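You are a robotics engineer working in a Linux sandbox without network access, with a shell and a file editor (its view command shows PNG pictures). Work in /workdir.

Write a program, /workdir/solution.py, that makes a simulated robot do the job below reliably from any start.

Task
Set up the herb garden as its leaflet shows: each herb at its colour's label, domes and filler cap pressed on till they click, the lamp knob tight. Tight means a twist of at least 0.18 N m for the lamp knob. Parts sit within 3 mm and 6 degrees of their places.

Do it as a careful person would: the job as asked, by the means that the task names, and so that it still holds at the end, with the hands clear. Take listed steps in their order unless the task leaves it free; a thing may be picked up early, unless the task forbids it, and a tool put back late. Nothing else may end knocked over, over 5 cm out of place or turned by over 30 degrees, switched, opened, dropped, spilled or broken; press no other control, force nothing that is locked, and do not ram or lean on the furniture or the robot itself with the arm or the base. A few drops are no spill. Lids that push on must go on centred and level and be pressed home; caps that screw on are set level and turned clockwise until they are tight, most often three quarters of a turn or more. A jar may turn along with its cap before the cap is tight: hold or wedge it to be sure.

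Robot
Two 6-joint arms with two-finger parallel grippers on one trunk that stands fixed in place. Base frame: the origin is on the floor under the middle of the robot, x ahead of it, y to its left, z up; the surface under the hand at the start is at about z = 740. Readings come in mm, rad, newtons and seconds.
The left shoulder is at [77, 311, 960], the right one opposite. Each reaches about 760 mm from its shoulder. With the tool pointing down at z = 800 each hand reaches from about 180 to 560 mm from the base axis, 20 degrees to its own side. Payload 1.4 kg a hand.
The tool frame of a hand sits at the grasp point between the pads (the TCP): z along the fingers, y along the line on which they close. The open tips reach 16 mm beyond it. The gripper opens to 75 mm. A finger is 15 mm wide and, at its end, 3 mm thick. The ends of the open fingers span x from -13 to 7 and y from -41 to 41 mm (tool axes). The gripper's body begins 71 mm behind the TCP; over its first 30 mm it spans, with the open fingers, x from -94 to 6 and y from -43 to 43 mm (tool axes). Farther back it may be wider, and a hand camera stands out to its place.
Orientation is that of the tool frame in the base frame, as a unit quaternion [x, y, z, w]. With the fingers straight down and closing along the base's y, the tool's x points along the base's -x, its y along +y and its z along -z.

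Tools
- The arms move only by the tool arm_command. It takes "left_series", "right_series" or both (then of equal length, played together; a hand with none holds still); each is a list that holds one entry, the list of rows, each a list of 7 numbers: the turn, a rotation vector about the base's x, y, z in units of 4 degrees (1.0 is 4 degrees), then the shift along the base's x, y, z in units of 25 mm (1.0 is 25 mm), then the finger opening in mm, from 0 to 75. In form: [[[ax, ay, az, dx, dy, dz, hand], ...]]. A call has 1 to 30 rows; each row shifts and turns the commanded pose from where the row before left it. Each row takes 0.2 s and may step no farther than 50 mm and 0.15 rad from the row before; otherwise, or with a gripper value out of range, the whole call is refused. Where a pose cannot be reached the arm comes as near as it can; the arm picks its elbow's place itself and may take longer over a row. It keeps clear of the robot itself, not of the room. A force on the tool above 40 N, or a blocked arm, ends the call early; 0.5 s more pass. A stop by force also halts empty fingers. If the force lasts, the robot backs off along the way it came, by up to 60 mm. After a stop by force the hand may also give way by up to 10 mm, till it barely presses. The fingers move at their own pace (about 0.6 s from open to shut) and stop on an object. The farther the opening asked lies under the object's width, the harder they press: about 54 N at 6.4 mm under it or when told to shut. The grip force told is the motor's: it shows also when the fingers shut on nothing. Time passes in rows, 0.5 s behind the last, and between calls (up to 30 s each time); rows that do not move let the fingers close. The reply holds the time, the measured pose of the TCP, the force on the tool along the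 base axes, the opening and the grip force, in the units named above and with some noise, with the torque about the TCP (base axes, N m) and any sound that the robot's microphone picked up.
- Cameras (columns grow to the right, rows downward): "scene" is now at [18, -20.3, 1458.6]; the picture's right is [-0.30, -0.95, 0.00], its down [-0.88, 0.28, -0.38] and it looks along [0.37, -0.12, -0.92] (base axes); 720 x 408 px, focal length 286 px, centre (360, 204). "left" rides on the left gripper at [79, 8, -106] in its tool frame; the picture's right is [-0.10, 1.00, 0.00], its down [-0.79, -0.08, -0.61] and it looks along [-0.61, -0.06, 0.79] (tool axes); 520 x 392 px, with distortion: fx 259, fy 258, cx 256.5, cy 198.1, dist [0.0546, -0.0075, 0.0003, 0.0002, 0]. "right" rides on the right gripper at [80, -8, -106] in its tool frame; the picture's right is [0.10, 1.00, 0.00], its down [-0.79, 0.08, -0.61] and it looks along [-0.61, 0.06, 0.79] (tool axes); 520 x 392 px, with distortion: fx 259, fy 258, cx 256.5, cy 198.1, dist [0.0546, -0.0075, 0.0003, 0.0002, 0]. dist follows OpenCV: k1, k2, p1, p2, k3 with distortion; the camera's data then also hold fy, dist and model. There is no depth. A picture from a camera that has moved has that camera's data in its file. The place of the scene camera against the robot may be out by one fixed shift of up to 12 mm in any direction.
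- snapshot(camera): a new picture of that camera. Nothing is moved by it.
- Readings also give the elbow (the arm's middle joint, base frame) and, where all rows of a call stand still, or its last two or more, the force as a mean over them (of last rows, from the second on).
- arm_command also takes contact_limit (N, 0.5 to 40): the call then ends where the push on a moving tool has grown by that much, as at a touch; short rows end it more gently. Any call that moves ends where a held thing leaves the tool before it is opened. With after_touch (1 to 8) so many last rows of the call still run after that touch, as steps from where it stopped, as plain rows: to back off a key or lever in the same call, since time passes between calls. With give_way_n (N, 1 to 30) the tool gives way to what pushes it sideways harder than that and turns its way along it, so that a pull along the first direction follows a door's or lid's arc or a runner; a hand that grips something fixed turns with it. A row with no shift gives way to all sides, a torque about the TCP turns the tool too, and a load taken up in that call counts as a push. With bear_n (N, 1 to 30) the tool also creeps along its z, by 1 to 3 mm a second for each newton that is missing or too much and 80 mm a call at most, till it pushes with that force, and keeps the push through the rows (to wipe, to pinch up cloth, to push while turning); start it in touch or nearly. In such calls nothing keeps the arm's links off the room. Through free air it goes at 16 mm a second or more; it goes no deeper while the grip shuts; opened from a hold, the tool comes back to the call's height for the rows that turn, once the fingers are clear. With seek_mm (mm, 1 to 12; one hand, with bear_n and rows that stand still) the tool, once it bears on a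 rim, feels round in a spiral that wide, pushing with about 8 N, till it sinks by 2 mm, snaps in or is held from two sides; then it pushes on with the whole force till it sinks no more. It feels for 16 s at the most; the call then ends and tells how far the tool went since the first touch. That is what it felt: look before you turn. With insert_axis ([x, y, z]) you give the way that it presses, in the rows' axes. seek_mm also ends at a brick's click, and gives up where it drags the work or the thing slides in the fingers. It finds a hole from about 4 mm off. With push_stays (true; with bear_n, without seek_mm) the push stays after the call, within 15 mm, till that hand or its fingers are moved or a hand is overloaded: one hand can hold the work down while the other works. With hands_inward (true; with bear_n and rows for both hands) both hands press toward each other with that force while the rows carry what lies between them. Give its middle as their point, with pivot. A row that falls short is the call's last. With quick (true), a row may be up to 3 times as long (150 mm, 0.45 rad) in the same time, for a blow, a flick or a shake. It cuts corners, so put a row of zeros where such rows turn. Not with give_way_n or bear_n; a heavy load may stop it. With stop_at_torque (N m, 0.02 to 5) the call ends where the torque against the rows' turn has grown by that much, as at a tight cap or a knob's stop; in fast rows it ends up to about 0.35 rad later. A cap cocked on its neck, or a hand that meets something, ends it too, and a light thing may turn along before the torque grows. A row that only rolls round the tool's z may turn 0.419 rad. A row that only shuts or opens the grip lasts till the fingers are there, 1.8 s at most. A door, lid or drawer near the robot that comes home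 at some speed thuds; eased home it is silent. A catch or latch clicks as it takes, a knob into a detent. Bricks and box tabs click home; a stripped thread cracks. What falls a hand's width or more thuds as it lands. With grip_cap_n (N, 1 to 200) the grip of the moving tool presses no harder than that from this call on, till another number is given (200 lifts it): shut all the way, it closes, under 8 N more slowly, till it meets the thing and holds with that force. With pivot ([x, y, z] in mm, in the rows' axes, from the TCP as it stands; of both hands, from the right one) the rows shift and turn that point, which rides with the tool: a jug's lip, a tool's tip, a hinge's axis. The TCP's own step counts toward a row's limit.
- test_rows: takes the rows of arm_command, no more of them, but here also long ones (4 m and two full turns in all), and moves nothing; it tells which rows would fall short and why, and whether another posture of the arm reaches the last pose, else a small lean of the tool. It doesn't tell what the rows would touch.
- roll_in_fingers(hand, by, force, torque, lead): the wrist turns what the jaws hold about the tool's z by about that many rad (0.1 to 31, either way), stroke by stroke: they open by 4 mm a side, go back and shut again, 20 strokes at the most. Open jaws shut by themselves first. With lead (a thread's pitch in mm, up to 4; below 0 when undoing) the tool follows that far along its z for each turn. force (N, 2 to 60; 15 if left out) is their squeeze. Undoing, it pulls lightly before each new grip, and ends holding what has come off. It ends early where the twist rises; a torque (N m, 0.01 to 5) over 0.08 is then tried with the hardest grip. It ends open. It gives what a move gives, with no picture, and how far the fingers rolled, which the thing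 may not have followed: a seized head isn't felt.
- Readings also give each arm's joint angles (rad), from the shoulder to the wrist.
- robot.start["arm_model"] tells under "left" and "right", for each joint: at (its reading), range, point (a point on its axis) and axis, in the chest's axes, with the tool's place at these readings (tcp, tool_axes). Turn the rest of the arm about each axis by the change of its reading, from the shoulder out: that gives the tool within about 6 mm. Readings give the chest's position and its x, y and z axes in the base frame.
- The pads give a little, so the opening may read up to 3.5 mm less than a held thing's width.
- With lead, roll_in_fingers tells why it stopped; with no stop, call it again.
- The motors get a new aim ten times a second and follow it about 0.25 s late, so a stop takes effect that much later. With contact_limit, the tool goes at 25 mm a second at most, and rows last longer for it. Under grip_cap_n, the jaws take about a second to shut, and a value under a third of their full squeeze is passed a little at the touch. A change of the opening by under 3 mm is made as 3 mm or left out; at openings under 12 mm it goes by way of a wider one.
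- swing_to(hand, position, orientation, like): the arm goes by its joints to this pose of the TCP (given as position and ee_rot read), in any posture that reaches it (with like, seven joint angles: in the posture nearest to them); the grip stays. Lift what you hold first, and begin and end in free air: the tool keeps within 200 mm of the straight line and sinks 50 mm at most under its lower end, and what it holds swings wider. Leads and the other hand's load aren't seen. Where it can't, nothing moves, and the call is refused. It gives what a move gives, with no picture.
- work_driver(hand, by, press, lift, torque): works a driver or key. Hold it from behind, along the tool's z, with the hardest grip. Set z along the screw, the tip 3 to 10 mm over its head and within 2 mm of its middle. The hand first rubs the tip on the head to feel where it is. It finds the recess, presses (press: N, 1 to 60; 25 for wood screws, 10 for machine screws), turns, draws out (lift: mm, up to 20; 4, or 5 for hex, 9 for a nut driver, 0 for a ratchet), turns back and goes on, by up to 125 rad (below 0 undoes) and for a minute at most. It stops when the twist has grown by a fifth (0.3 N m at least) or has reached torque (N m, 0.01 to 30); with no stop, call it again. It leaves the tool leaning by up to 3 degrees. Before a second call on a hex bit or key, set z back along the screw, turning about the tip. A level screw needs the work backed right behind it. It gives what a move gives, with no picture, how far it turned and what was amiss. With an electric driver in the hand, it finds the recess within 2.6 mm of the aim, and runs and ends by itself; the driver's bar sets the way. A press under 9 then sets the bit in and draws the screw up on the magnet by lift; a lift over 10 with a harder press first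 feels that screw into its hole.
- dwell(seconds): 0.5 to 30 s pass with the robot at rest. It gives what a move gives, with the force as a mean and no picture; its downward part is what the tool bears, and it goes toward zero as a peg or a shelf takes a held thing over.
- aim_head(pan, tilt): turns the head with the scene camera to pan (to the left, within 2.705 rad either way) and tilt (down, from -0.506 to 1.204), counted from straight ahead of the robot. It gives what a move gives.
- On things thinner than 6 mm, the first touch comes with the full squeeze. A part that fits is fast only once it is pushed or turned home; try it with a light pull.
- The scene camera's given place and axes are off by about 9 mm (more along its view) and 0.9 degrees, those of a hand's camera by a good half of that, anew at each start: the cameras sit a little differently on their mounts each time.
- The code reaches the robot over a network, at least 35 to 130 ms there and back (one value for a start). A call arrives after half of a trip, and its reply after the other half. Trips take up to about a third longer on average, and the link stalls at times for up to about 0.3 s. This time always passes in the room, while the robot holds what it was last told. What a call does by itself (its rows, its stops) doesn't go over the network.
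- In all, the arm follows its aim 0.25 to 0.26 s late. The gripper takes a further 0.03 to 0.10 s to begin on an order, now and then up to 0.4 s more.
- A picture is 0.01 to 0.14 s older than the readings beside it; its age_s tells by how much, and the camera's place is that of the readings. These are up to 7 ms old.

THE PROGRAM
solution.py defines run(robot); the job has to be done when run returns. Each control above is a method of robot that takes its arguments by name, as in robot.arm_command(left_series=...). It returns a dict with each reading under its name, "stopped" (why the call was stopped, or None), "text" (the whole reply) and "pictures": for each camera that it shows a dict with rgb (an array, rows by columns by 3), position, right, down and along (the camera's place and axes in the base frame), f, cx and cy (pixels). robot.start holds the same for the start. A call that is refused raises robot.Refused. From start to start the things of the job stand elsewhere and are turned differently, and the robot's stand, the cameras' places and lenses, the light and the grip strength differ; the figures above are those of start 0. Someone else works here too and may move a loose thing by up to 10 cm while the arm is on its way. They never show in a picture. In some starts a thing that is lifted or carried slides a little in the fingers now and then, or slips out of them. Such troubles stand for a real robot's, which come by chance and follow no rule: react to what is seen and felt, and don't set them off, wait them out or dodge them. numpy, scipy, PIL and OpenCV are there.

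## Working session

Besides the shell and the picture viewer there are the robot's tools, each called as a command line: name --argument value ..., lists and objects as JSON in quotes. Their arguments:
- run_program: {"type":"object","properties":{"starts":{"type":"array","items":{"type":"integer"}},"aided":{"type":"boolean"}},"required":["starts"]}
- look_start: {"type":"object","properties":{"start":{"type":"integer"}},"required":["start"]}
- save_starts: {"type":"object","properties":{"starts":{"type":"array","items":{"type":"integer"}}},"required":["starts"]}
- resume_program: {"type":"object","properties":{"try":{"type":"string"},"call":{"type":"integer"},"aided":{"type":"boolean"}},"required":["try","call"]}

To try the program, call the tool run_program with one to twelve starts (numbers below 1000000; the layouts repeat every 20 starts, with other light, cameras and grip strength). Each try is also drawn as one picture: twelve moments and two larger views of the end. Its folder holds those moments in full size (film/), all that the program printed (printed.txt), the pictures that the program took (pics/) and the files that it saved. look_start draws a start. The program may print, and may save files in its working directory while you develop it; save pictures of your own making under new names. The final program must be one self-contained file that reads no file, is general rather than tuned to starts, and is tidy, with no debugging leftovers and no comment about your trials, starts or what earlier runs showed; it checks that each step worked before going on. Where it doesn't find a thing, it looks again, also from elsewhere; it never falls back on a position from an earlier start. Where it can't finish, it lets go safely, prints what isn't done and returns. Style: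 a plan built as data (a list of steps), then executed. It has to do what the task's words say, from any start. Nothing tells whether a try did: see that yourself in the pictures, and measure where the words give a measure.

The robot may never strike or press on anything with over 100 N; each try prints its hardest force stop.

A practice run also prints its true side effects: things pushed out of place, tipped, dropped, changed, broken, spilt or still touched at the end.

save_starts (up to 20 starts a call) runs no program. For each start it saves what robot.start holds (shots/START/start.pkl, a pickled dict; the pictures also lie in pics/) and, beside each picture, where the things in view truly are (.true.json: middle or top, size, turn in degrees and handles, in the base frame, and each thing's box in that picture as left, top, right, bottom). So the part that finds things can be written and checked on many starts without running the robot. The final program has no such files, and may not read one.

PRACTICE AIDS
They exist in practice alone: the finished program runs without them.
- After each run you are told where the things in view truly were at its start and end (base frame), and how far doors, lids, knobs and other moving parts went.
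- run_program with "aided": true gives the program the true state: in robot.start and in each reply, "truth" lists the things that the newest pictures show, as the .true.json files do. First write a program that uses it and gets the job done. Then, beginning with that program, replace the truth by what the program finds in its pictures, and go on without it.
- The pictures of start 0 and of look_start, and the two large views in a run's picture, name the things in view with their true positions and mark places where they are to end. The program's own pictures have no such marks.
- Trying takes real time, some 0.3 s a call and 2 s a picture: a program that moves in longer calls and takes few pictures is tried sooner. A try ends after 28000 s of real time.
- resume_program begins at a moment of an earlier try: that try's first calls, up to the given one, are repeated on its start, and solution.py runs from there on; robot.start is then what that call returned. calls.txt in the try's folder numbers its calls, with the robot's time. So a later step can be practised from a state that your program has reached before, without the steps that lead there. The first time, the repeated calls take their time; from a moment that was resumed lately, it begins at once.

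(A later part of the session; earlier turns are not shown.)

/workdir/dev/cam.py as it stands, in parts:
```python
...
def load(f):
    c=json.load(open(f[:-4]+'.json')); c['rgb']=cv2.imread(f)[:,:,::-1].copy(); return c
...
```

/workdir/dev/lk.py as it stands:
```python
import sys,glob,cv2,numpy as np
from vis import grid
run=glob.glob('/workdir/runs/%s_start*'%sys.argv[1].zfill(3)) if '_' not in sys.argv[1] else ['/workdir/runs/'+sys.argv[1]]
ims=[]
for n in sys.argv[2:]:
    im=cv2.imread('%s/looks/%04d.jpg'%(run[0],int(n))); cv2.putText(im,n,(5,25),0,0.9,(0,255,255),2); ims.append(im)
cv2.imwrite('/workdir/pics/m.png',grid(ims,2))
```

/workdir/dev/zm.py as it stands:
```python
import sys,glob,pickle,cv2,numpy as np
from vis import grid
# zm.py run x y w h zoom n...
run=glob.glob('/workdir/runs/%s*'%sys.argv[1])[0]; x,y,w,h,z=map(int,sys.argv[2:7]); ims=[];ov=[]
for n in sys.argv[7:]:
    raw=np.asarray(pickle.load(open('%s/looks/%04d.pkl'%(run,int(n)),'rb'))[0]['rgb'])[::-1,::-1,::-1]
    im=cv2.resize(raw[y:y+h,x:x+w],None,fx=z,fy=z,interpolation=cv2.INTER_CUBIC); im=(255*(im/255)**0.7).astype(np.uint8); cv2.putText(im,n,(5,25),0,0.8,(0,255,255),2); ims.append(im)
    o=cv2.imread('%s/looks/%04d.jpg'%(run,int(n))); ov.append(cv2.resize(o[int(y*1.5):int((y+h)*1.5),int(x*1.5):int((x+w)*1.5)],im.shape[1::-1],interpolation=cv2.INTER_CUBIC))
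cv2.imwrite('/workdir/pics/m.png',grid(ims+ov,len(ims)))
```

View /workdir/start0/pics/000_scene.png

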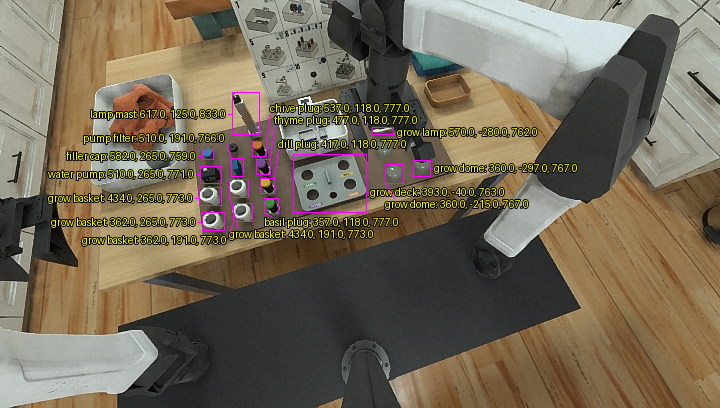

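```bash
cd /workdir; ls runs | tail -8; cut -c1-230 runs/014_start0/log.txt | sed -n 1,200p
```

```text
010_start11
010_start12
010_start3
011_start0
012_start0
013_start0
014_start0
014_start3
survey level 746.3688088727536 [ 2.5 -1.3 -2.6]
== STEP 0 call 24 []
26 48s take<make_room r tcp[389 -40 807] fix[-1.6 2.9 0.8 1.6 -1.7 -0.5] w27.0 | deck 0.79/829 d[-0.3 0.1 -0] E:dec[-0.3 0 4]
31 53s take r tcp[392 -41 778] fix[-0.8 0.5 -0.8 -0.1 0 0.2] w27.0 | deck 0.72/999 d[0 0 0] E:dec[-0.3 0 4]
33 55s take<make_room r tcp[392 -41 778] fix[0.2 0.2 0.1 0.1 -0.1 -0.1] w9.6 | deck 0.73/1004 d[0 0.3 -0] E:dec[-0.3 0.1 4]
38 69s take<draw_tank l tcp[497 -35 833] fix[2.3 1.2 -5.5 0.6 -0.4 0.7] w20.3 | tank 0.71/892 d[-0.3 -0.5 0.2]
43 74s take l tcp[494 -38 796] fix[-1.7 -1.3 -0.8 0.2 0.1 -0.2] w20.3 | tank 0.80/926 d[-0.2 -0.4 0]
46 76s take l tcp[495 -37 800] fix[-0.1 -0.3 0.4 -0.1 0 0.1] w20.3 | tank 0.79/929 d[-0.1 -0.2 0.1]
48 77s take<draw_tank l tcp[494 -37 800] fix[0 -0.4 0.1 0 0 0.1] w3.9 | tank 0.83/890 d[0.1 -0.2 0.1]
51 81s draw_tank<make_room l tcp[428 -32 801] fix[1.6 1.6 0.5 0.3 -0.4 0.8] w3.9 | tank 0.78/869 rel[0 0 0][0 0 0]
53 84s draw_tank<make_room l tcp[363 -31 801] fix[0.2 0.1 1 0 0 -0.1] w3.9 | tank 0.68/862 rel[0 0 0][0 0 -0]
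55 86s draw_tank<make_room l tcp[335 -33 801] fix[0.5 -0.5 0.3 0 -0.2 0] w3.9 | tank 0.69/860 rel[0 0 0][0 0 -0]
57 88s draw_tank<make_room l tcp[334 -34 801] fix[0.1 0.3 -0.5 0.4 0 -0.3] w3.9 | tank 0.75/860 rel[0 0 0][0 0 -0]
61 93s draw_tank<make_room l tcp[336 -31 832] fix[0.1 0.8 -0.9 -0.8 0.4 -0.6] w14.8 | tank 0.74/856 d[-1.5 -0.6 -0.8]
65 106s lower<make_room r tcp[574 -41 839] fix[0 0 0 0 0 0] w9.6 | deck 0.00/0 rel[175 -2 61.6][-0.3 0.7 0.2] E:dec[-0.7 2.9 3.6]
68 110s lower r tcp[579 -42 777] fix[2.9 -3 -1.3 -0.2 0 -0] w9.6 | deck 0.77/642 rel[180.7 -3 -0.1][-0.3 0.1 0] E:dec[1.7 0.8 2.9]
72 114s lower r tcp[575 -41 780] fix[-1.2 1.7 1.2 0.2 0.2 0.3] w9.6 | deck 0.75/695 rel[175.7 -1.3 2][-0.1 0.6 -0.3] E:dec[0.9 -0.5 3]
74 115s lower<make_room r tcp[576 -40 777] fix[1.2 -1.2 -0.3 0 -0.1 -0.2] w9.6 | deck 0.75/670 rel[177 -0.6 -0.1][-0.3 0.4 0] E:dec[1.1 0.2 2.9]
77 119s make_room r tcp[579 -36 807] fix[-1.2 -0.1 -0.9 -0.5 0.2 -0.1] w20.5 | deck 0.81/680 d[-0.9 -0.6 -0.4] E:dec[1.3 -0.3 3.9]
== STEP 1 call 77 ['filter', (0, -24, 10.5)]
80 130s take l tcp[511 189 820] fix[-2.1 -0.6 4 -0.5 -0.1 0.3] w29.9 | filter 0.99/80 d[0 0 0.6] E:fil[0.2 0.2 0]
84 134s take l tcp[510 189 780] fix[0.4 0.3 -0.5 0.1 0 -0] w29.9 | filter 0.86/97 d[-0.2 0 0.2] E:fil[0 0.3 0]
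86 136s take l tcp[511 189 780] fix[-0.2 -0.3 0.3 -0.1 0.1 -0.1] w13.8 | filter 0.73/69 d[0.7 -0.3 0.3] E:fil[0.8 1.1 0]
89 144s lower l tcp[400 -60 812] fix[1.6 0.2 -4.1 0 -0.1 -0.1] w13.8 | tank 0.83/1267 d[-0.9 0.4 0] | filter 0.79/68 rel[2 -23.4 32.4][-0.4 0.5 180] E:fil[0.8 0.7 -0.6]
93 148s lower l tcp[398 -61 798] fix[0 0.5 -0.9 0.1 0.2 0] w13.8 | tank 0.86/1252 d[0.4 0.3 -0] | filter 0.63/68 rel[-0.4 -23.6 18.6][-0.1 -0.4 180] E:fil[1.8 1.7 -0.4]
96 150s lower l tcp[398 -61 800] fix[0 0.1 0.1 0 0 -0.1] w13.8 | tank 0.84/1243 d[-0.1 -0.1 0] | filter 0.60/68 rel[0.1 -24.3 19.8][-0.4 0 179.8] E:fil[1.2 1 -1.2]
98 152s lower l tcp[398 -61 792] fix[-0.4 -0.5 0.4 0 0 -0.1] w13.8 | tank 0.87/1250 d[0.1 0.1 -0] | filter 0.70/54 rel[0 -24.2 12.3][0.2 0.2 -179.9] E:fil[1.3 1.2 -0.7]
100 154s lower l tcp[398 -61 792] fix[-0.9 -0.8 0.2 0 0 -0.1] w13.8 | tank 0.88/1247 d[-0.1 -0.2 0] | filter 0.70/54 rel[0.1 -24.2 12.2][0.3 0.2 -179.9] E:fil[1.2 0.9 -0.8]
103 157s build l tcp[397 -61 815] fix[-0.3 -0.4 -0.8 0 -0.1 0.1] w24.7 | tank 0.83/1254 d[-0.5 -0.2 -0] | filter 0.92/73 rel[-0.4 -24.6 11.6][0.8 0.5 179.4] E:fil[0.5 0.4 -1.4]
== STEP 2 call 103 ['pump', (0, 22, 5.8)]
105 162s take l tcp[510 262 829] fix[-0.4 0.2 5.8 -0.1 0 0.3] w55.6 | pump 0.97/134 d[-0.1 -0.2 -0.4] E:pum[0.5 0.4 0]
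108 166s take l tcp[510 263 779] fix[0 0 -0.5 0.1 0.1 -0] w55.6 | pump 0.89/172 d[-0.1 -0.1 -0] E:pum[0.4 0.4 0]
110 168s take l tcp[509 263 776] fix[0.3 -0.1 0 -0.2 0 -0] w39.5 | pump 0.81/143 d[-0.2 -0.1 -0.4] E:pum[0.2 0.3 0]
113 176s lower l tcp[399 -13 818] fix[0.8 -0.3 -4.2 0.2 -0.2 0] w39.5 | tank 0.85/1228 d[-0.3 -0.5 0.1] | pump 0.81/152 rel[1.4 25.1 41.4][0.3 -0.3 179.9] E:pum[0.3 0.5 -0.6]
115 178s lower l tcp[398 -15 796] fix[0.6 0.7 0.7 0 0 -0] w39.5 | tank 0.83/1176 d[0.1 0 -0.1] | pump 0.80/152 rel[0.2 22.9 19.1][0.3 -0.2 180] E:pum[0.2 0.3 -0.9]
118 180s lower l tcp[397 -15 794] fix[-0.6 0.1 -0.6 0.1 0.1 0] w39.5 | tank 0.82/1194 d[0 0 0] | pump 0.52/152 rel[-0.2 22.6 17.2][-0.2 0.1 -179.9] E:pum[0.7 0.1 -0.8]
122 183s lower l tcp[396 -17 795] fix[-0.1 0 -0.4 0.1 -0.1 -0.1] w39.5 | tank 0.82/1198 d[0.2 0 0] | pump 0.50/152 rel[-0.8 20.8 18.2][0.1 0.2 179.8] E:pum[0.2 0.3 -0.8]
124 185s lower l tcp[397 -16 787] fix[-0.2 -1 0.4 -0.2 -0.1 -0.1] w39.5 | tank 0.80/1147 d[0.1 0.1 -0] | pump 0.81/123 rel[-0.2 21.3 11][-0.3 0.1 180] E:pum[0.8 -0.1 -1]
126 187s lower l tcp[397 -16 782] fix[-0.2 0.1 0.3 -0.1 0.1 -0] w39.5 | tank 0.83/1145 d[0.1 0.1 -0] | pump 0.78/118 rel[-0.2 21.4 5.8][0.1 0.1 -180] E:pum[1 0.1 -1.2]
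129 190s build l tcp[398 -17 812] fix[-0.8 -1 -0.3 0.1 -0.1 -0.1] w50.7 | tank 0.84/1267 d[-0.3 -0.3 0.1] | pump 0.94/122 rel[0 21.6 5.2][-0.2 -0.6 179.9] E:pum[0.8 -0.1 -0.8]
== STEP 3 call 129 ['deck', (0, 0, 49.4)]
132 202s take r tcp[576 -40 814] fix[-1.1 0 1.4 0 -0.1 -0.1] w27.6 | deck 0.86/612 d[-1.3 -0.4 -0.2] E:dec[0 -0.7 3.9]
137 207s take r tcp[573 -40 776] fix[0.5 0.1 -0.5 0 -0.3 0] w27.6 | deck 0.79/528 d[0.3 0.4 -0.1] E:dec[0.3 -0.3 3.9]
139 209s take r tcp[574 -41 776] fix[0.2 -0.6 -0.2 0.1 0 -0] w9.6 | deck 0.77/523 d[0.1 -0.3 -0.1] E:dec[0.4 0 2.9]
142 215s lower r tcp[394 -38 847] fix[-1.1 2 -0.1 0.5 0.1 0.1] w9.6 | tank 0.56/407 d[-0.2 0 -0.1] | deck 0.65/994 rel[-3.2 0.7 71.5][0.1 0.7 0.5] E:dec[-0.4 0.1 3.5]
146 219s lower r tcp[396 -38 837] fix[-0.3 1.9 2.2 -0.1 0.5 0.2] w9.6 | tank 0.50/385 d[-1.7 -2.3 0.2] | deck 0.67/955 rel[0.8 2.3 61.7][-0.3 0.6 0.1] E:dec[-0.2 0.5 5.7]
150 222s lower r tcp[394 -42 836] fix[-0.4 -0.2 0 0 -0.1 0.1] w9.6 | tank 0.42/391 d[-0.6 -1 0.1] | deck 0.65/955 rel[-0.4 0 60.2][-0.1 -0.1 0.1] E:dec[-0.2 0.1 5.2]
152 224s lower r tcp[394 -42 835] fix[-0.4 -1.1 0.5 0.1 -0.1 0.1] w9.6 | tank 0.43/386 d[-0.4 -0.8 0.1] | deck 0.48/954 SLID[-0.3 -0.5 0.4 0.3 -0.2 -0.3] rel[0.4 -0.5 58.9][-0.5 -0.4 0.2] E:dec[-0.9 -1.1 4.9]
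156 228s lower r tcp[394 -42 835] fix[-0.5 -0.4 -0.2 0.1 0.1 0] w9.6 | tank 0.44/388 d[-0.2 -0.4 0] | deck 0.72/955 rel[0.1 0.3 59.6][0 0.2 0.1] E:dec[-0.2 -1.9 4.6]
158 230s lower r tcp[396 -39 829] fix[1.1 0.6 -1.4 0 -0.5 -0.3] w9.6 | tank 0.50/389 d[-0.9 -0.7 -0.2] | deck 0.71/959 rel[4 4.6 53.1][1 -1.1 -0.2] E:dec[-0.6 -0.6 3.1]
160 232s lower r tcp[395 -39 829] fix[-0.3 0.4 1 0 0 0.1] w9.6 | tank 0.47/356 d[0.1 0.2 -0.1] | deck 0.70/960 rel[2.9 4 53][0.9 -0.7 0.3] E:dec[-0.5 -0.9 4]
163 236s build r tcp[399 -37 853] fix[-0.3 -1 -0.3 -0.2 0.2 0] w20.5 | tank 0.67/72 d[-0.3 -0.8 0.3] | deck 0.80/795 rel[3.1 4.6 51.6][0.1 0.1 -0] E:dec[-0.3 -0.9 4.6]
== STEP 4 call 163 ['cap', (-44, 0, 55.2)]
166 247s take l tcp[580 269 802] fix[-0.4 3.1 5.4 0.1 -0.5 0.2] w41.6 | cap 0.93/45 d[0.5 0.1 0] E:cap[1.5 0.7 0]
171 252s take l tcp[580 264 768] fix[0.6 0.4 -0.3 0.2 0 -0] w41.6 | cap 0.61/58 d[0.9 0.3 0] E:cap[2.3 1 0]
175 255s take l tcp[583 262 773] fix[0 -2.3 -0.8 -0.1 0.5 -0.6] w41.6 | cap 0.67/56 d[0.3 0.2 0] E:cap[2.6 1.3 0]
179 259s take l tcp[583 265 773] fix[0 -0.3 0.7 0 -0.1 0.1] w41.6 | cap 0.67/57 d[0.1 -0.1 0] E:cap[2.7 1.1 0]
181 261s take l tcp[583 264 772] fix[0.7 -0.5 -0.8 -0.2 -0.1 -0] w25.0 | cap 0.68/37 d[0.8 -1.1 0] E:cap[3.5 0 0]
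184 270s lower l tcp[346 -41 865] fix[-0.2 -0.1 -3.2 0 0.3 0.8] w25.0 | tank 0.71/922 d[0 0.5 -0] | cap 0.18/38 SLID[1.1 0.4 0.1 0 0 0] rel[-46.8 1 92.9][0.2 0.3 0] E:cap[1.9 -0.8 -1.1]
188 274s lower l tcp[349 -43 839] fix[-1.1 -0.3 -1.3 0.1 0.1 -0.1] w25.0 | tank 0.67/993 d[0.1 0 0] | cap 0.89/39 rel[-44.1 -1.5 67.1][0 0.1 -0] E:cap[1.6 -1.3 -0.9]
191 276s lower l tcp[349 -43 837] fix[-0.2 -0.2 0.8 0 0 -0.1] w25.0 | tank 0.66/989 d[0 0 -0] | cap 0.93/39 rel[-44.1 -0.6 65.3][-0.2 -0.1 0] E:cap[1.6 -1.4 -0.7]
193 278s lower l tcp[349 -43 834] fix[0.3 -0.9 1 -0.2 -0.1 -0.1] w25.0 | tank 0.64/1007 d[0 0 0] | cap 0.67/39 rel[-43.7 -0.9 62.1][-0.4 -0.3 0] E:cap[2 -0.7 -0.9]
198 282s lower l tcp[348 -41 835] fix[-0.2 0.4 -0.7 0.1 0 0.1] w25.0 | tank 0.64/993 d[-0.1 0 -0.1] | cap 0.73/35 rel[-44.8 1.2 62.7][0.3 0.1 0] E:cap[1.9 -0.7 -1.3]
202 286s lower l tcp[348 -42 835] fix[0.3 -0.3 0.1 0 0 -0] w25.0 | tank 0.64/996 d[0.1 0 0] | cap 0.73/35 rel[-44.6 0.5 62.6][0.2 0.2 0] E:cap[2.2 -1.4 -1.4]
206 289s lower l tcp[349 -41 836] fix[0.4 0.7 0.1 0.1 0 0] w25.0 | tank 0.65/995 d[0 0 -0] | cap 0.90/39 rel[-43.7 0.8 63.7][0.1 -0.1 -0] E:cap[2.1 -1 -1.3]
208 291s lower l tcp[349 -41 834] fix[0.5 0.7 0.4 0 0 0.1] w25.0 | tank 0.64/993 d[-0.1 0 -0] | cap 0.65/39 rel[-43.8 1.1 62][0.2 -0.1 -0] E:cap[1.8 -0.7 -1]
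213 295s lower l tcp[349 -42 834] fix[-0.1 0.1 -0.8 0.1 0.1 -0] w25.0 | tank 0.65/997 d[0.1 0 0] | cap 0.66/39 rel[-43.7 0.4 62.3][0.1 0.1 0] E:cap[2 -1.4 -0.7]
215 296s lower l tcp[349 -42 836] fix[-0.1 0.1 -0.5 0.1 0 0] w25.0 | tank 0.66/998 d[0 0 -0] | cap 0.94/39 rel[-43.5 0.2 64.3][0.1 0.1 0] E:cap[1.2 -0.7 -0.7]
217 298s lower l tcp[350 -43 834] fix[0.2 -0.3 1.1 -0.1 -0.1 0] w25.0 | tank 0.64/1011 d[0 0 0] | cap 0.68/39 rel[-42.8 -1.3 62.1][-0.4 -0.2 0] E:cap[1.9 -1.1 -0.9]
222 303s lower l tcp[348 -40 837] fix[0 0.1 -0.4 0 0.1 0.1] w25.0 | tank 0.65/976 d[-0.1 0 -0.1] | cap 0.91/39 rel[-45.2 1.6 64.6][0.1 0.1 0] E:cap[1.5 -1.2 -1.4]
226 306s lower l tcp[347 -42 836] fix[-1.2 -0.8 -0.2 0 0 -0.3] w25.0 | tank 0.64/992 d[0.1 0 0] | cap 0.88/39 rel[-45.8 0 63.5][0 0 0] E:cap[1.9 -0.8 -1.5]
230 309s lower l tcp[348 -43 837] fix[0 -0.6 0.2 -0.1 -0.1 0.1] w25.0 | tank 0.65/997 d[0.1 0 0] | cap 0.90/39 rel[-44.9 -1.2 64.6][-0.2 -0.1 0] E:cap[1.9 -1.1 -1.4]
232 311s lower l tcp[349 -44 834] fix[0.1 0.5 0 0 0 0.1] w25.0 | tank 0.63/1003 d[0 0 0] | cap 0.69/38 rel[-44.4 -1.7 62][-0.3 -0.1 -0] E:cap[1.3 -1.5 -1]
235 313s lower l tcp[349 -41 835] fix[-0.6 -0.2 -0.4 0.1 0 -0.2] w25.0 | tank 0.65/991 d[-0.1 0 -0.1] | cap 0.86/39 rel[-44.4 0.6 63.3][0 0.1 0] E:cap[1.3 -1.3 -0.7]
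237 315s lower l tcp[351 -43 834] fix[0.5 0.9 0.3 0.1 0.1 0.2] w25.0 | tank 0.64/1011 d[0.1 0 0.1] | cap 0.71/39 rel[-42.1 -1.4 62][-0.4 -0.5 0] E:cap[1.7 -1.3 -1]
242 320s lower l tcp[350 -44 837] fix[0 -0.8 -0.2 0 -0.1 -0.1] w25.0 | tank 0.65/1002 d[0 0 0] | cap 0.89/39 rel[-43 -2 65.2][-0.3 -0.2 0] E:cap[1.8 -0.8 -0.8]
246 323s lower l tcp[349 -43 837] fix[0.9 0.3 0.4 -0.1 0 0.2] w25.0 | tank 0.66/998 d[0 0 -0] | cap 0.95/39 rel[-43.7 -0.8 64.9][0 0 -0] E:cap[2.1 -0.7 -1.1]
248 325s lower l tcp[350 -43 834] fix[-0.5 0.3 0.3 0 0.1 -0.1] w25.0 | tank 0.64/1010 d[0 0 0] | cap 0.69/38 rel[-43.2 -1.4 62][-0.3 -0.2 0] E:cap[1.5 -1.2 -1]
253 329s lower l tcp[349 -42 836] fix[-0.8 -1.2 -0.5 0 0 -0.3] w25.0 | tank 0.65/1000 d[0 0 -0] | cap 0.91/39 rel[-43.5 -0.5 63.8][-0.1 -0.1 0] E:cap[2.2 -1.3 -1.2]
257 333s lower l tcp[351 -41 837] fix[-0.1 0.5 -0.3 0.1 0.1 0.1] w25.0 | tank 0.66/994 d[-0.1 0 -0] | cap 0.86/39 rel[-42.4 0.8 65.3][-0.1 -0.1 0] E:cap[1.3 -1 -0.7]
261 336s lower l tcp[351 -41 836] fix[1.2 0.9 -0.2 0 0 0.1] w25.0 | tank 0.65/1001 d[0 0 0] | cap 0.86/39 rel[-41.7 0.8 63.8][0 -0.1 0] E:cap[1.9 -1.1 -1.2]
263 338s lower l tcp[352 -43 834] fix[0.9 0.3 1 -0.1 -0.1 0.1] w25.0 | tank 0.65/1014 d[0.1 0 0] | cap 0.76/39 rel[-40.5 -0.6 62][-0.3 -0.4 0] E:cap[2.2 -1.5 -1]
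268 343s lower l tcp[347 -41 835] fix[-0.4 -0.7 0.1 0 -0.1 -0.1] w25.0 | tank 0.64/983 d[-0.1 0 -0.1] | cap 0.88/39 rel[-46.2 1.3 63.1][0.1 0.2 0] E:cap[1.6 -0.5 -0.9]
272 346s lower l tcp[348 -42 836] fix[-0.5 -0.2 0 0 0 -0] w25.0 | tank 0.65/990 d[0 0 0] | cap 0.92/39 rel[-44.4 0.2 64.5][0 -0.1 0] E:cap[1.3 -0.6 -1.5]
274 348s lower l tcp[349 -43 834] fix[-0.3 0.2 0 0.1 0.1 0.1] w25.0 | tank 0.64/1010 d[0.1 0 0] | cap 0.67/39 rel[-43.4 -1.1 62][-0.3 -0.4 0] E:cap[1.3 -0.9 -1]
279 353s lower l tcp[350 -44 836] fix[0.3 0 -0.6 0 0 -0] w25.0 | tank 0.65/1008 d[0.1 0 0] | cap 0.91/39 rel[-42.8 -1.6 63.6][-0.1 -0.2 0] E:cap[2 -1.5 -1.4]
283 356s lower l tcp[348 -41 838] fix[0.1 0.4 -0.4 0 0.1 0] w25.0 | tank 0.67/982 d[-0.2 0.1 -0] | cap 0.95/39 rel[-45.3 0.9 65.6][0.2 0.2 0] E:cap[1.4 -1 -1.4]
287 359s lower l tcp[349 -42 836] fix[-0.3 -0.2 0.1 0 0 0] w25.0 | tank 0.65/991 d[0.1 0 0] | cap 0.91/39 rel[-44.5 -0.1 64.3][0 0.1 0] E:cap[1.3 -0.9 -1.7]
289 361s lower l tcp[351 -44 834] fix[0.5 -0.4 0.9 -0.1 -0.1 -0.1] w25.0 | tank 0.64/1017 d[0.1 -0.1 0] | cap 0.72/38 rel[-42.2 -2.2 62][-0.3 -0.3 0] E:cap[1.6 -1.1 -1]
294 366s lower l tcp[347 -41 836] fix[0.5 0.8 -0.7 0.1 0.1 0.2] w25.0 | tank 0.65/984 d[-0.2 0 -0.1] | cap 0.91/39 rel[-46.2 1.5 63.5][0.4 0.4 0] E:cap[1.5 -1.5 -1.5]
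296 367s lower l tcp[349 -43 836] fix[0.1 0.3 0.2 0 0 0] w25.0 | tank 0.65/996 d[0.1 0.1 0] | cap 0.93/39 rel[-44.5 -0.7 64.3][-0.1 0.1 -0] E:cap[1.3 -0.5 -1.7]
298 369s lower l tcp[349 -44 834] fix[0.5 0.1 0.6 -0.1 -0.1 0] w25.0 | tank 0.63/1011 d[0.1 0 0] | cap 0.70/39 rel[-43.8 -1.7 62][-0.3 -0.3 0] E:cap[2 -0.6 -1]
Traceback (most recent call last):
  File "/workdir/dev/harness.py", line 74, in main
    f(B,*a)
    ~^^^^^^
  File "/workdir/src/i_job.py", line 29, in build
    lower(bench, arm, tank, seat, depth, within)
    ~~~~~^^^^^^^^^^^^^^^^^^^^^^^^^^^^^^^^^^^^^^^
  File "/workdir/src/h_skills.py", line 86, in lower
    raise Trouble(f"the {part.name} does not go in")
e_arm.Trouble: the cap does not go in
```

```bash
cd /workdir/dev; python lk.py 014_start0 142 156 163 191; ls ../pics | head -50; ls ../runs/014_start0 | head -30
```

```text
m.png
m2.png
m3.png
m4.png
s.png
scenes0.png
scenes1.png
calls.txt
film
film.png
log.txt
looks
pics
printed.txt
solution.py
start.pkl
state0.pkl
state1.pkl
state2.pkl
state3.pkl
state4.pkl
```

View /workdir/pics/m.png

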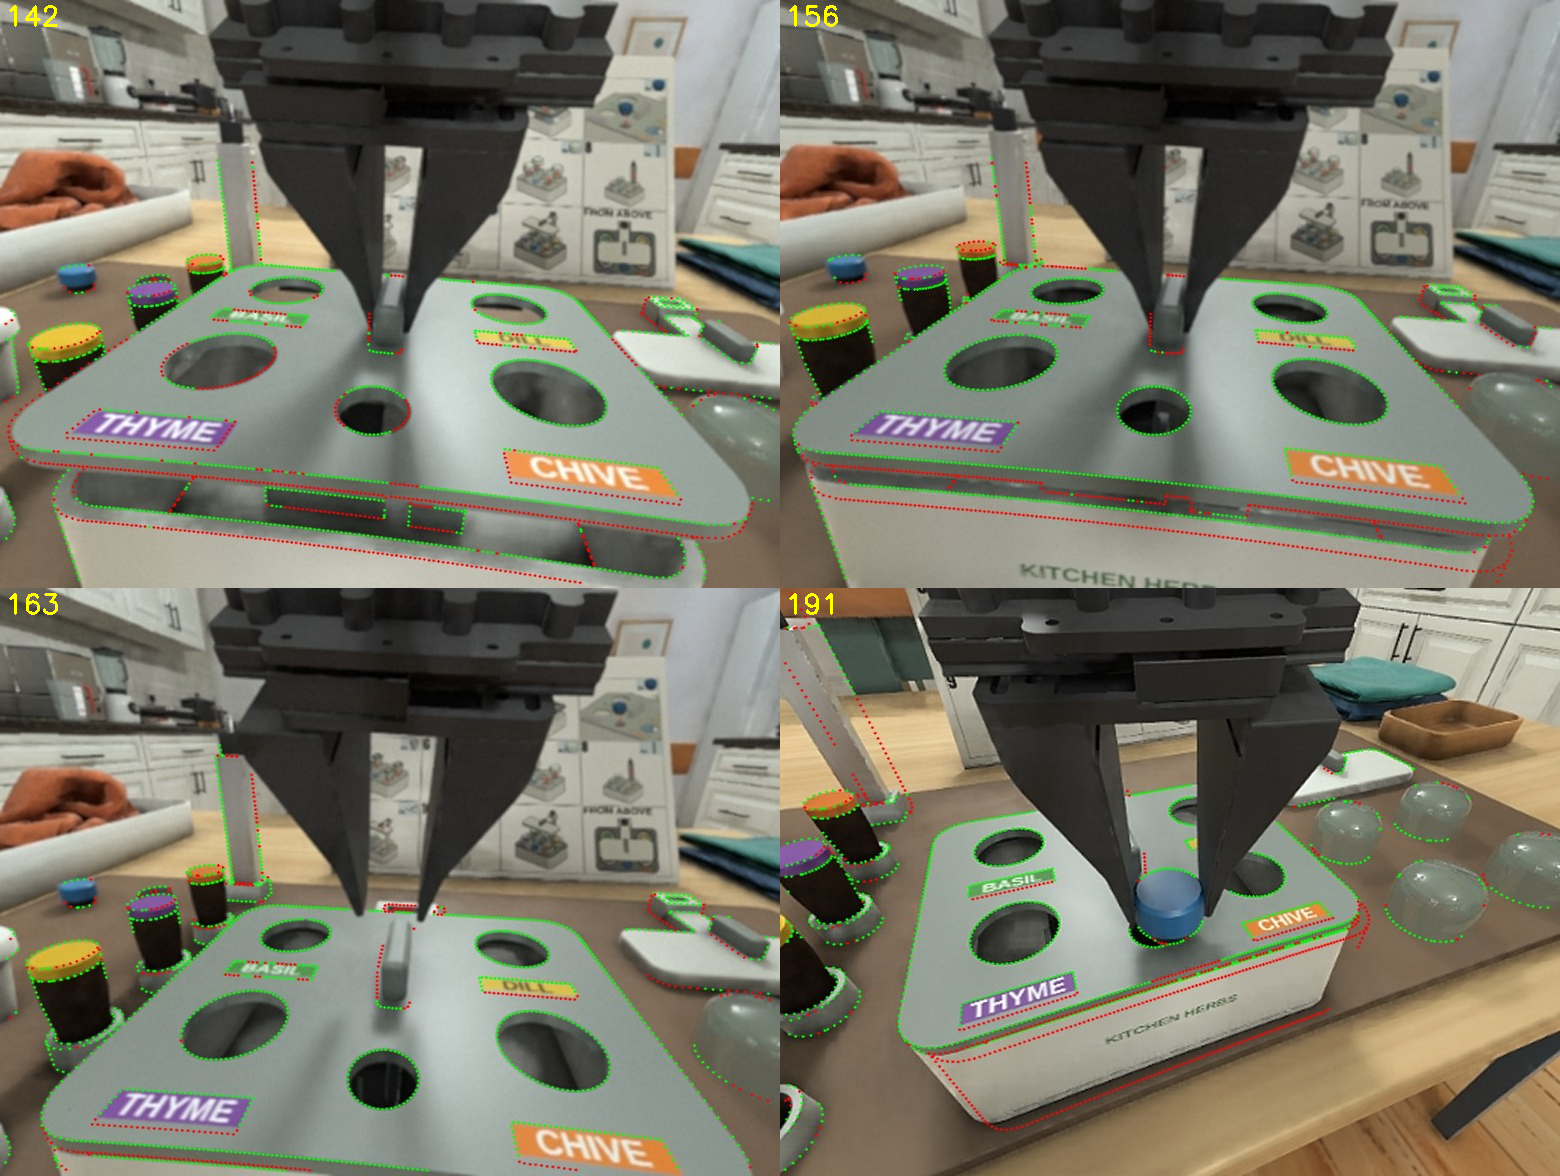

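```bash
cd /workdir/dev; cat ba.py kitp.py; cat t20.py; python - <<'E'
import pickle
S=pickle.load(open('/workdir/runs/014_start0/looks/0163.pkl','rb'))
for t in S[3]: print(t)
E
```

```text
from kitp import *
import pickle
np.set_printoptions(precision=2,suppress=True,linewidth=160)
def handmask(pics):
    m=np.percentile(np.array([p.rgb.max(2) for p in pics]),80,axis=0)
    m=(m<105).astype(np.uint8); m=cv2.morphologyEx(m,cv2.MORPH_CLOSE,np.ones((9,9))); 
    n,l=cv2.connectedComponents(m); m=(l==l[-3,260]).astype(np.uint8)
    cs,_=cv2.findContours(m,cv2.RETR_EXTERNAL,cv2.CHAIN_APPROX_NONE); cv2.drawContours(m,cs,-1,1,-1)
    return cv2.dilate(m,np.ones((9,9))).astype(np.float32)
def samples(pic,things,S,spacing=3):
    out=[];eye=pic.pose[:3,3]
    for i,(k,T) in enumerate(things):
        s=S[k]; e,t=s.outline(carry(inverse(T),eye),pic.focal[0],spacing)
        a,b=s.points[s.ends[e]].transpose(1,0,2); X=carry(T,a+(b-a)*t[:,None]); D=unit(b-a)@T[:3,:3].T
        out.append(np.c_[np.full(len(e),i),e,t,X,D])
    o=np.vstack(out); L=carry(inverse(pic.pose),o[:,3:6]); px=pic.pixels(L)
    ok=pic.inside(px)&(L[:,2]>20)&(np.abs(L[:,:2]).max(1)<1.5*L[:,2]); o=o[ok];px=px[ok]
    if getattr(pic,'mask',None) is not None and len(o): o=o[pic.sample(px,pic.mask)<0.1]
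    if not len(o): return o,None,None
    px=pic.project(o[:,3:6]); d=unit(pic.project(o[:,3:6]+0.1*o[:,6:9])-px); n=d[:,::-1]*[1,-1]
    dep,col,own=cast([(S[k],T) for k,T in things],eye,pic.rays(np.r_[px+0.5*n,px-0.5*n]),WOOD); N=len(o)
    ok=np.minimum(dep[:N],dep[N:])>np.linalg.norm(o[:,3:6]-eye,axis=1)-3
    con=col[:N]-col[N:]
    ok&=(np.linalg.norm(con,axis=1)>12)|(np.abs(o[:,8])>0.7)
    o=np.c_[o,con]
    return o[ok],px[ok],n[ok]
def jac(pic,X,nrm):
    px=pic.project(X); g=np.stack([np.sum((pic.project(X+0.01*e)-px)*nrm,1)/0.01 for e in np.eye(3)],1)
    return g,-np.c_[g,np.cross(X-pic.pose[:3,3],g)]
def coarse(pic,things,S,R=24):
    o,px,n=samples(pic,things,S,5)
    gx=cv2.Sobel(pic.tone,-1,1,0)/8;gy=cv2.Sobel(pic.tone,-1,0,1)/8
    Jm=np.dstack([(gx*gx).mean(2),(gx*gy).mean(2),(gy*gy).mean(2)]); Jm=Jm/(Jm[...,0]+Jm[...,2]+25)[...,None]
    Jm=cv2.GaussianBlur(Jm,(0,0),2)
    w=np.c_[n[:,0]**2-n[:,1]**2,4*n[:,0]*n[:,1],n[:,1]**2-n[:,0]**2]
    d=np.stack(np.meshgrid(np.arange(-R,R+1,2),np.arange(-R,R+1,2)),-1).reshape(-1,2)
    best=(-1e9,)
    for roll in (-3,-1.5,0,1.5,3):
        T0=pic.pose; pic.pose=T0@pose(turn=about('z',roll)); q=pic.project(o[:,3:6]); pic.pose=T0
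        sc=np.einsum('nkc,nc->k',pic.sample(q[:,None]+d,Jm),w)
        if sc.max()>best[0]: best=(sc.max(),roll,d[sc.argmax()])
    pic.pose=pic.pose@pose(turn=about('z',best[1])@spin([best[2][1]/290,-best[2][0]/290,0]))
def fitcam(pic,things,S,reaches=(8,6,4,3,2,2)):
    T0=pic.pose
    for r in reaches:
        o,px,n=samples(pic,things,S); off,w=pic.edges(px,n,o[:,9:12],r); g,J=jac(pic,o[:,3:6],n)
        Pm=np.diag(1/np.array([5,5,5,.05,.05,.05])**2)*10; x=np.zeros(6); x0=between(T0,pic.pose)
        for it in range(5):
            ww=w/(1+((off-J@x)/(0.3*r))**2); x=np.linalg.solve(J.T@(J*ww[:,None])+Pm,J.T@(ww*off)-Pm@x0)
        pic.pose=nudged(pic.pose,x)
def draw(pic,things,S,sc=2,r=2):
    o,px,n=samples(pic,things,S,2); im=cv2.resize(pic.rgb[:,:,::-1],None,fx=sc,fy=sc,interpolation=cv2.INTER_CUBIC)
    off,w=pic.edges(px,n,o[:,9:12],r)
    for p,a,b in zip(px,off,w):
        cv2.circle(im,tuple(np.round(((p+0.5)*sc-0.5)*8).astype(int).tolist()),int(3*sc),(0,255,0) if b>0 and abs(a)<0.6 else (0,0,255),-1,cv2.LINE_AA,3)
    return im[::-1,::-1]
def grid(ims,cols):
    ims=list(ims)
    while len(ims)%cols: ims.append(np.zeros_like(ims[0]))
    return np.vstack([np.hstack(ims[i:i+cols]) for i in range(0,len(ims),cols)])
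def loadpics(run):
    L=pickle.load(open(f'/workdir/runs/{run}/log.pkl','rb')); pics=[]
    for n,h,p,r in L:
        q=Picture(p); q.hand=h; q.read=r; pics.append(q)
    for h in ('left','right'):
        m=handmask([p for p in pics if p.hand==h])
        for p in pics:
            if p.hand==h: p.mask=m
    return pics
import scipy.sparse as sp, scipy.sparse.linalg as spl
def bundle(pics,lay,P,free,reaches,vertsf=verts,shapesf=shapes,psig=1.0,verbose=True):
    """lay: list of dict(kind,T,sig(6),pics(set or None),T0)"""
    P=dict(P)
    for r in reaches:
        S=shapesf(P); V=vertsf(P); dV={}
        for j,k in enumerate(free):
            V2=vertsf({**P,k:P[k]+0.01})
            for kind in V:
                d=(V2[kind]-V[kind])/0.01
                if np.abs(d).max()>1e-6: dV.setdefault(kind,[]).append((j,d))
        nP=len(free); nL=6*len(lay); N=nP+nL+6*len(pics); Js=[];offs=[];ws=[]
        for c,pic in enumerate(pics):
            idx=[i for i,l in enumerate(lay) if l.get('pics') is None or c in l['pics']]
            things=[(lay[i]['kind'],lay[i]['T']) for i in idx]
            o,px,n=samples(pic,things,S)
            if not len(o): continue
            off,w=pic.edges(px,n,o[:,9:12],r); g,Jc=jac(pic,o[:,3:6],n)
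            J=np.zeros((len(o),N),np.float32); J[:,nP+nL+6*c:nP+nL+6*c+6]=Jc
            for a,i in enumerate(idx):
                m=np.flatnonzero(o[:,0]==a); kind,T=things[a]
                if not len(m): continue
                J[m,nP+6*i:nP+6*i+6]=np.c_[g[m],np.cross(o[m,3:6]-T[:3,3],g[m])]
                e=S[kind].ends[o[m,1].astype(int)]; t=o[m,2:3]; gl=g[m]@T[:3,:3]
                for j,d in dV.get(kind,[]): J[m,j]=np.sum((d[e[:,0]]*(1-t)+d[e[:,1]]*t)*gl,1)
                w[m]*=lay[i].get('w',1)
            Js.append(sp.csr_matrix(J));offs.append(off);ws.append(w)
        J=sp.vstack(Js).tocsr().astype(float);off=np.concatenate(offs);w=np.concatenate(ws)
        sig=np.r_[np.full(nP,psig),np.concatenate([l['sig'] for l in lay]),np.concatenate([getattr(p,'sig',[8,8,8,.06,.06,.06]) for p in pics])]
        x0=np.r_[np.zeros(nP),np.concatenate([between(l['T0'],l['T']) for l in lay]),np.concatenate([between(p.told,p.pose) for p in pics])]
        Pm=3/sig**2; x=np.zeros(N)
        for it in range(6):
            ww=w/(1+((off-J@x)/(0.25*r))**2)
            H=(J.T@J.multiply(ww[:,None])).toarray()+np.diag(Pm); x=np.linalg.solve(H,J.T@(ww*off)-Pm*x0)
        for j,k in enumerate(free): P[k]+=x[j]
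        for i,l in enumerate(lay): l['T']=nudged(l['T'],x[nP+6*i:nP+6*i+6])
        for c,p in enumerate(pics): p.pose=nudged(p.pose,x[nP+nL+6*c:nP+nL+6*c+6])
        res=off-J@x
        if verbose: print('reach',r,'n',len(off),'found %.2f'%(w>0).mean(),'med %.3f'%np.median(np.abs(res[w>0])),'in %.3f'%np.mean((w>0)&(np.abs(res)<0.6)))
    return P
def item(kind,x,y,s=0.3,yaw=0,sy=1e-4,pics=None,z=749,w=1):
    T=pose((x,y,z),about('z',yaw)); return dict(kind=kind,T=T,T0=T,sig=np.array([s,s,1e-3,1e-5,1e-5,sy]),pics=pics,w=w)
import sys; sys.path[:0]=['/workdir/src','/workdir/dev']
from a_geom import *
P0=dict(
 deck_a=68,deck_b=88,deck_r=16,deck_lo=6,deck_hi=11,h_a=20,h_b=5,h_x=0,h_top=29,hole_x1=35,hole_x0=-28,hole_y=52,hole_r=16.5,fill_x=-45,fill_r=11,
 lab_x1=2,lab_x0=-57,lab_y=52,lab_a=5.5,lab_b=18,
 tank_a=68,tank_b=88,tank_r=16,tank_h=64,tank_w=4,tank_f=4,
 pp_x=0,pp_y=12,pp_a=15,pp_b=21,pp_w=3,pp_h=14, fp_x=0,fp_y=-28,fp_a=18,fp_b=8,
 so_x=82,so_a=8,so_b=13,so_w=5,so_h=62,so_lo=20,
 pump_a=14,pump_b=20,pump_h=34,noz_r=4.5,noz_h=44,noz_x=0,noz_y=0,
 fil_a=17,fil_b=7,fil_h=34,
 bas_r0=12.5,bas_r1=16,bas_z1=40,bas_R=20.5,bas_R2=19.5,bas_z2=46,bas_h=47.5,bas_ri=13,
 plug_r0=9,plug_r1=12,plug_z1=38,plug_r2=12,plug_z2=51,plug_R=12.5,plug_h=56,
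 hold_r=14,hold_ri=11,hold_h=14,
 cap_r0=10,cap_z0=7,cap_R=13,cap_z1=18.5,cap_r1=11.7,cap_h=20,
 knob_r0=7,knob_z0=5,knob_R=12.5,knob_h=15,knob_ri=3,
 dome_R=23,dome_z1=24,dome_r2=20,dome_z2=30,dome_r3=12,dome_z3=34,dome_h=35,
 mast_a=7,mast_b=12,mast_h=138,ten_a=5,ten_b=8,ten_h=154,stud_r=3,stud_h=168,
 mh_a=8,mh_b=13,mh_w=3,mh_h=14,
 lamp_a=35,lamp_b=75,lamp_r=14,lamp_h=10,lh_x=12,lh_a=20,lh_b=5,lh_h=27,arm_b=11,arm_h=10,col_x=83,col_a=6,col_b=9,col_w=5.5,col_h=18,
 mat_a=170,mat_b=340,mat_r=20,
)
WHITE=(225,228,218);GREY=(135,146,138);BLACK=(50,50,48);BLUE=(45,115,175);SOIL=(45,28,18);METAL=(190,188,178);DARK=(50,42,35);MAT=(122,98,80);WOOD=(215,180,125);GLASS=(150,160,140)
def geo(P):
    p=type('P',(),P); G={}
    def rr(a,b,r,prof,n=5,**k): return sweep([(r+d,z) for d,z in prof],(a-r,b-r),n=n,**k)
    G['deck']=[(GREY,rr(p.deck_a,p.deck_b,p.deck_r,[(0,p.deck_lo),(0,p.deck_hi)])),
        (GREY,rr(p.h_a,p.h_b,2.5,[(0,p.deck_hi),(0,p.h_top-2.5),(-0.7,p.h_top-0.7),(-2.4,p.h_top)],n=2,at=(p.h_x,0)))]
    G['deck']+=[(DARK,patch(ring(p.hole_r,p.deck_hi,at=(x,y)))) for x in (p.hole_x0,p.hole_x1) for y in (-p.hole_y,p.hole_y)]+[(DARK,patch(ring(p.fill_r,p.deck_hi,at=(p.fill_x,0))))]
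    G['deck']+=[(c,patch(ring(0,p.deck_hi,(p.lab_a,p.lab_b),(x,y),0))) for c,x,y in [((60,140,50),p.lab_x1,p.lab_y),((225,190,45),p.lab_x1,-p.lab_y),((125,70,150),p.lab_x0,p.lab_y),((225,125,45),p.lab_x0,-p.lab_y)]]
    G['tank']=[(WHITE,rr(p.tank_a,p.tank_b,p.tank_r,[(0,0),(0,p.tank_h),(-p.tank_w,p.tank_h),(-p.tank_w,p.tank_f)])),
        (GREY,frame((p.pp_a,p.pp_b),p.pp_w,p.tank_f,p.pp_h,(p.pp_x,p.pp_y))),(GREY,frame((p.fp_a,p.fp_b),p.fp_w,p.tank_f,p.fp_h,(p.fp_x,p.fp_y))),
        (WHITE,frame((p.so_a,p.so_b),p.so_w,p.so_lo,p.so_h,(p.so_x,0)))]
    G['pump']=[(BLACK,block((p.pump_a,p.pump_b),0,p.pump_h)),(GREY,sweep([(p.noz_r,p.pump_h),(p.noz_r,p.noz_h)],at=(p.noz_x,p.noz_y),n=5))]
    G['filter']=[((25,90,150),block((p.fil_a,p.fil_b),0,p.fil_h))]
    G['basket']=[(WHITE,sweep([(p.bas_r0,0),(p.bas_r1,p.bas_z1),(p.bas_R,p.bas_z1),(p.bas_R,p.bas_z2),(p.bas_R2,p.bas_h),(p.bas_ri,p.bas_h),(9,3)]))]
    for k,c in dict(basil=(55,135,40),dill=(215,175,40),thyme=(130,65,150),chive=(225,120,40)).items():
        G[k]=[(SOIL,sweep([(p.plug_r0,0),(p.plug_r1,p.plug_z1),(p.plug_r2,p.plug_z2)])),(c,sweep([(p.plug_R,p.plug_z2),(p.plug_R,p.plug_h)]))]
    G['holder']=[((185,185,175),sweep([(p.hold_ri,0),(p.hold_r,0),(p.hold_r,p.hold_h),(p.hold_ri,p.hold_h)],tube=True))]
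    G['cap']=[(BLUE,sweep([(p.cap_r0,0),(p.cap_r0,p.cap_z0),(p.cap_R,p.cap_z0),(p.cap_R,p.cap_z1),(p.cap_r1,p.cap_h)]))]
    G['knob']=[(BLACK,sweep([(p.knob_r0,0),(p.knob_r0,p.knob_z0),(p.knob_R,p.knob_z0),(p.knob_R,p.knob_h)])),((5,5,5),patch(ring(p.knob_ri,p.knob_h,n=5)))]
    G['dome']=[(GLASS,sweep([(p.dome_R,0),(p.dome_R,p.dome_z1),(p.dome_r2,p.dome_z2),(p.dome_r3,p.dome_z3),(1,p.dome_h)]))]
    G['mast']=[((235,228,215),block((p.mast_a,p.mast_b),0,p.mast_h)),(BLACK,block((p.ten_a,p.ten_b),p.mast_h,p.ten_h)),(METAL,sweep([(p.stud_r,p.ten_h),(p.stud_r,p.stud_h)],n=4))]
    G['stand']=[((185,185,175),frame((p.mh_a,p.mh_b),p.mh_w,0,p.mh_h))]
    c0=p.col_x-p.col_a-p.col_w
    G['lamp']=[(WHITE,rr(p.lamp_a,p.lamp_b,p.lamp_r,[(-1.5,0),(0,1.5),(0,p.lamp_h-1.5),(-1.5,p.lamp_h)])),
        (GREY,rr(p.lh_a,p.lh_b,2.5,[(0,p.lamp_h),(0,p.lh_h-2.5),(-0.7,p.lh_h-0.7),(-2.4,p.lh_h)],n=2,at=(p.lh_x,0))),
        (WHITE,block(((c0-p.lamp_a)/2,p.arm_b),0,p.arm_h,((c0+p.lamp_a)/2,0))),(WHITE,frame((p.col_a,p.col_b),p.col_w,0,p.col_h,(p.col_x,0)))]
    G['mat']=[(MAT,patch(ring(p.mat_r,-0.1,(p.mat_a-p.mat_r,p.mat_b-p.mat_r),n=5)))]
    return G
def shapes(P): return {k:Shape(v) for k,v in geo(P).items()}
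def verts(P): return {k:np.vstack([s[1][0] for s in v]) for k,v in geo(P).items()}
LAY=[('deck',393,-40),('tank',560,-40),('pump',510,265),('filter',510,191),('cap',582,265),('knob',582,191),('mast',617,125),('stand',617,125),('lamp',540,-280),('mat',485,-35)]
LAY+=[('basket',x,y) for x in (362,434) for y in (191,265)]+[(k,x,118) for x,n in zip((357,417,477,537),('basil','dill','thyme','chive')) for k in (n,'holder')]+[('dome',x,y) for x in (360,442) for y in (-215,-297)]
from vis import *
from g_way import *
TRUE['knob']=[(582,195)]
class R: 
    def __init__(s,st): s.start=st
B=Bench(R(pickle.load(open('/workdir/shots/0/start.pkl','rb')))); B.things=layout(); B.level=749
pts=np.vstack([carry(t.pose,t.shape.points) for t in B.things]); B.extent=np.array([pts.min(0),pts.max(0)])[:,:2]
tank,=B.named('tank')
def go(t,goal,rise):
    t0=time.time()
    try:
        arm,tool,w,g=choose_grasp(B,t,goal,rise)
    except Trouble as e: print(e); t.pose=goal; return
    r=Relief(B,[t]); a,b=t.pose@tool,g@tool
    print(t.name,arm.side,'tilt %.0f yaw %.0f -> %.0f w %.0f'%(180-lean_of(a),yaw_of(a),yaw_of(b),w),'room',r.room([a],hand_points(w+16)),r.room([b],hand_points(w+8)),'%.1fs'%(time.time()-t0)); t.pose=g
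d,=B.named("deck"); d.pose=pose((393,-255,800)); B.arms[1].held=d; go(tank,pose((393,-40,749)),30); B.arms[1].held=None
tank.pose=pose((393,-40,749)); d,=B.named('deck'); d.pose=pose((393,-40,749))
T=tank.pose; tank.pose=pose((558,-40,749)); d2=pose((570,-40,749)); tank.pose=pose((393,-40,600)); go(d,d2,30); tank.pose=T
S=lambda *a:T@pose(a)
go(B.named('filter')[0],S(0,-24,5.5),30); go(B.named('pump')[0],S(0,22,5.5),30); go(d,S(0,0,49.4),30); go(B.named('cap')[0],S(-44,0,55.2),30)
for t,h in zip(B.named('basket'),HOLES): go(t,S(*h,23.1),50)
for n,h in zip(('dill','basil','chive','thyme'),HOLES): go(B.named(n)[0],S(*h,26.1),60)
for t,h in zip(B.named('dome'),HOLES): go(t,S(*h,61.2),40)
go(B.named('mast')[0],S(84.7,0,25),45); go(B.named('lamp')[0],S(0,0,160.4),45); go(B.named('knob')[0],S(84.7,0,178.6),25)
{'name': 'water pump', 'centre': [397.0, -15.0, 777.0], 'size': [40.0, 28.0, 44.0], 'yaw': -91.0, 'tilt': 0, 'foot_top_z': [755.0, 799.0]}
{'name': 'pump filter', 'centre': [397.0, -61.0, 779.0], 'size': [14.0, 34.0, 34.0], 'yaw': -91.0, 'tilt': 0, 'foot_top_z': [762.0, 796.0]}
{'name': 'grow deck', 'centre': [397.0, -37.0, 814.0], 'size': [176.0, 136.0, 29.0], 'yaw': -90.0, 'tilt': 0, 'foot_top_z': [800.0, 829.0]}
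{'name': 'grow basket', 'centre': [434.0, 265.0, 773.0], 'size': [41.0, 41.0, 48.0], 'yaw': -90.0, 'tilt': 0, 'foot_top_z': [749.0, 796.0]}
{'name': 'basil plug', 'centre': [357.0, 118.0, 777.0], 'size': [25.0, 25.0, 56.0], 'yaw': -90.0, 'tilt': 0, 'foot_top_z': [749.0, 805.0]}
{'name': 'grow basket', 'centre': [434.0, 191.0, 773.0], 'size': [41.0, 41.0, 48.0], 'yaw': -90.0, 'tilt': 0, 'foot_top_z': [749.0, 796.0]}
{'name': 'dill plug', 'centre': [417.0, 118.0, 777.0], 'size': [25.0, 25.0, 56.0], 'yaw': -90.0, 'tilt': 0, 'foot_top_z': [749.0, 805.0]}
{'name': 'grow basket', 'centre': [362.0, 265.0, 773.0], 'size': [41.0, 41.0, 48.0], 'yaw': -90.0, 'tilt': 0, 'foot_top_z': [749.0, 796.0]}
{'name': 'thyme plug', 'centre': [477.0, 118.0, 777.0], 'size': [25.0, 25.0, 56.0], 'yaw': -90.0, 'tilt': 0, 'foot_top_z': [749.0, 805.0]}
{'name': 'grow basket', 'centre': [362.0, 191.0, 773.0], 'size': [41.0, 41.0, 48.0], 'yaw': -90.0, 'tilt': 0, 'foot_top_z': [749.0, 796.0]}
{'name': 'chive plug', 'centre': [537.0, 118.0, 777.0], 'size': [25.0, 25.0, 56.0], 'yaw': -90.0, 'tilt': 0, 'foot_top_z': [749.0, 805.0]}
{'name': 'lamp mast', 'centre': [617.0, 125.0, 833.0], 'size': [24.0, 14.0, 168.0], 'yaw': -90.0, 'tilt': 0, 'foot_top_z': [749.0, 917.0]}
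{'name': 'grow lamp', 'centre': [570.0, -280.0, 762.0], 'size': [150.0, 130.0, 27.0], 'yaw': -90.0, 'tilt': 0, 'foot_top_z': [749.0, 776.0]}
{'name': 'filler cap', 'centre': [582.0, 265.0, 759.0], 'size': [26.0, 26.0, 20.0], 'yaw': -90.0, 'tilt': 0, 'foot_top_z': [749.0, 769.0]}
{'name': 'grow dome', 'centre': [360.0, -215.0, 767.0], 'size': [48.0, 48.0, 36.0], 'yaw': -90.0, 'tilt': 0, 'foot_top_z': [749.0, 785.0]}
{'name': 'grow dome', 'centre': [360.0, -297.0, 767.0], 'size': [48.0, 48.0, 36.0], 'yaw': -90.0, 'tilt': 0, 'foot_top_z': [749.0, 785.0]}
```

```bash
cd /workdir/dev; python zm.py 014_start0 190 150 130 110 4 171 181 184 191
```

```text
(no output)
```

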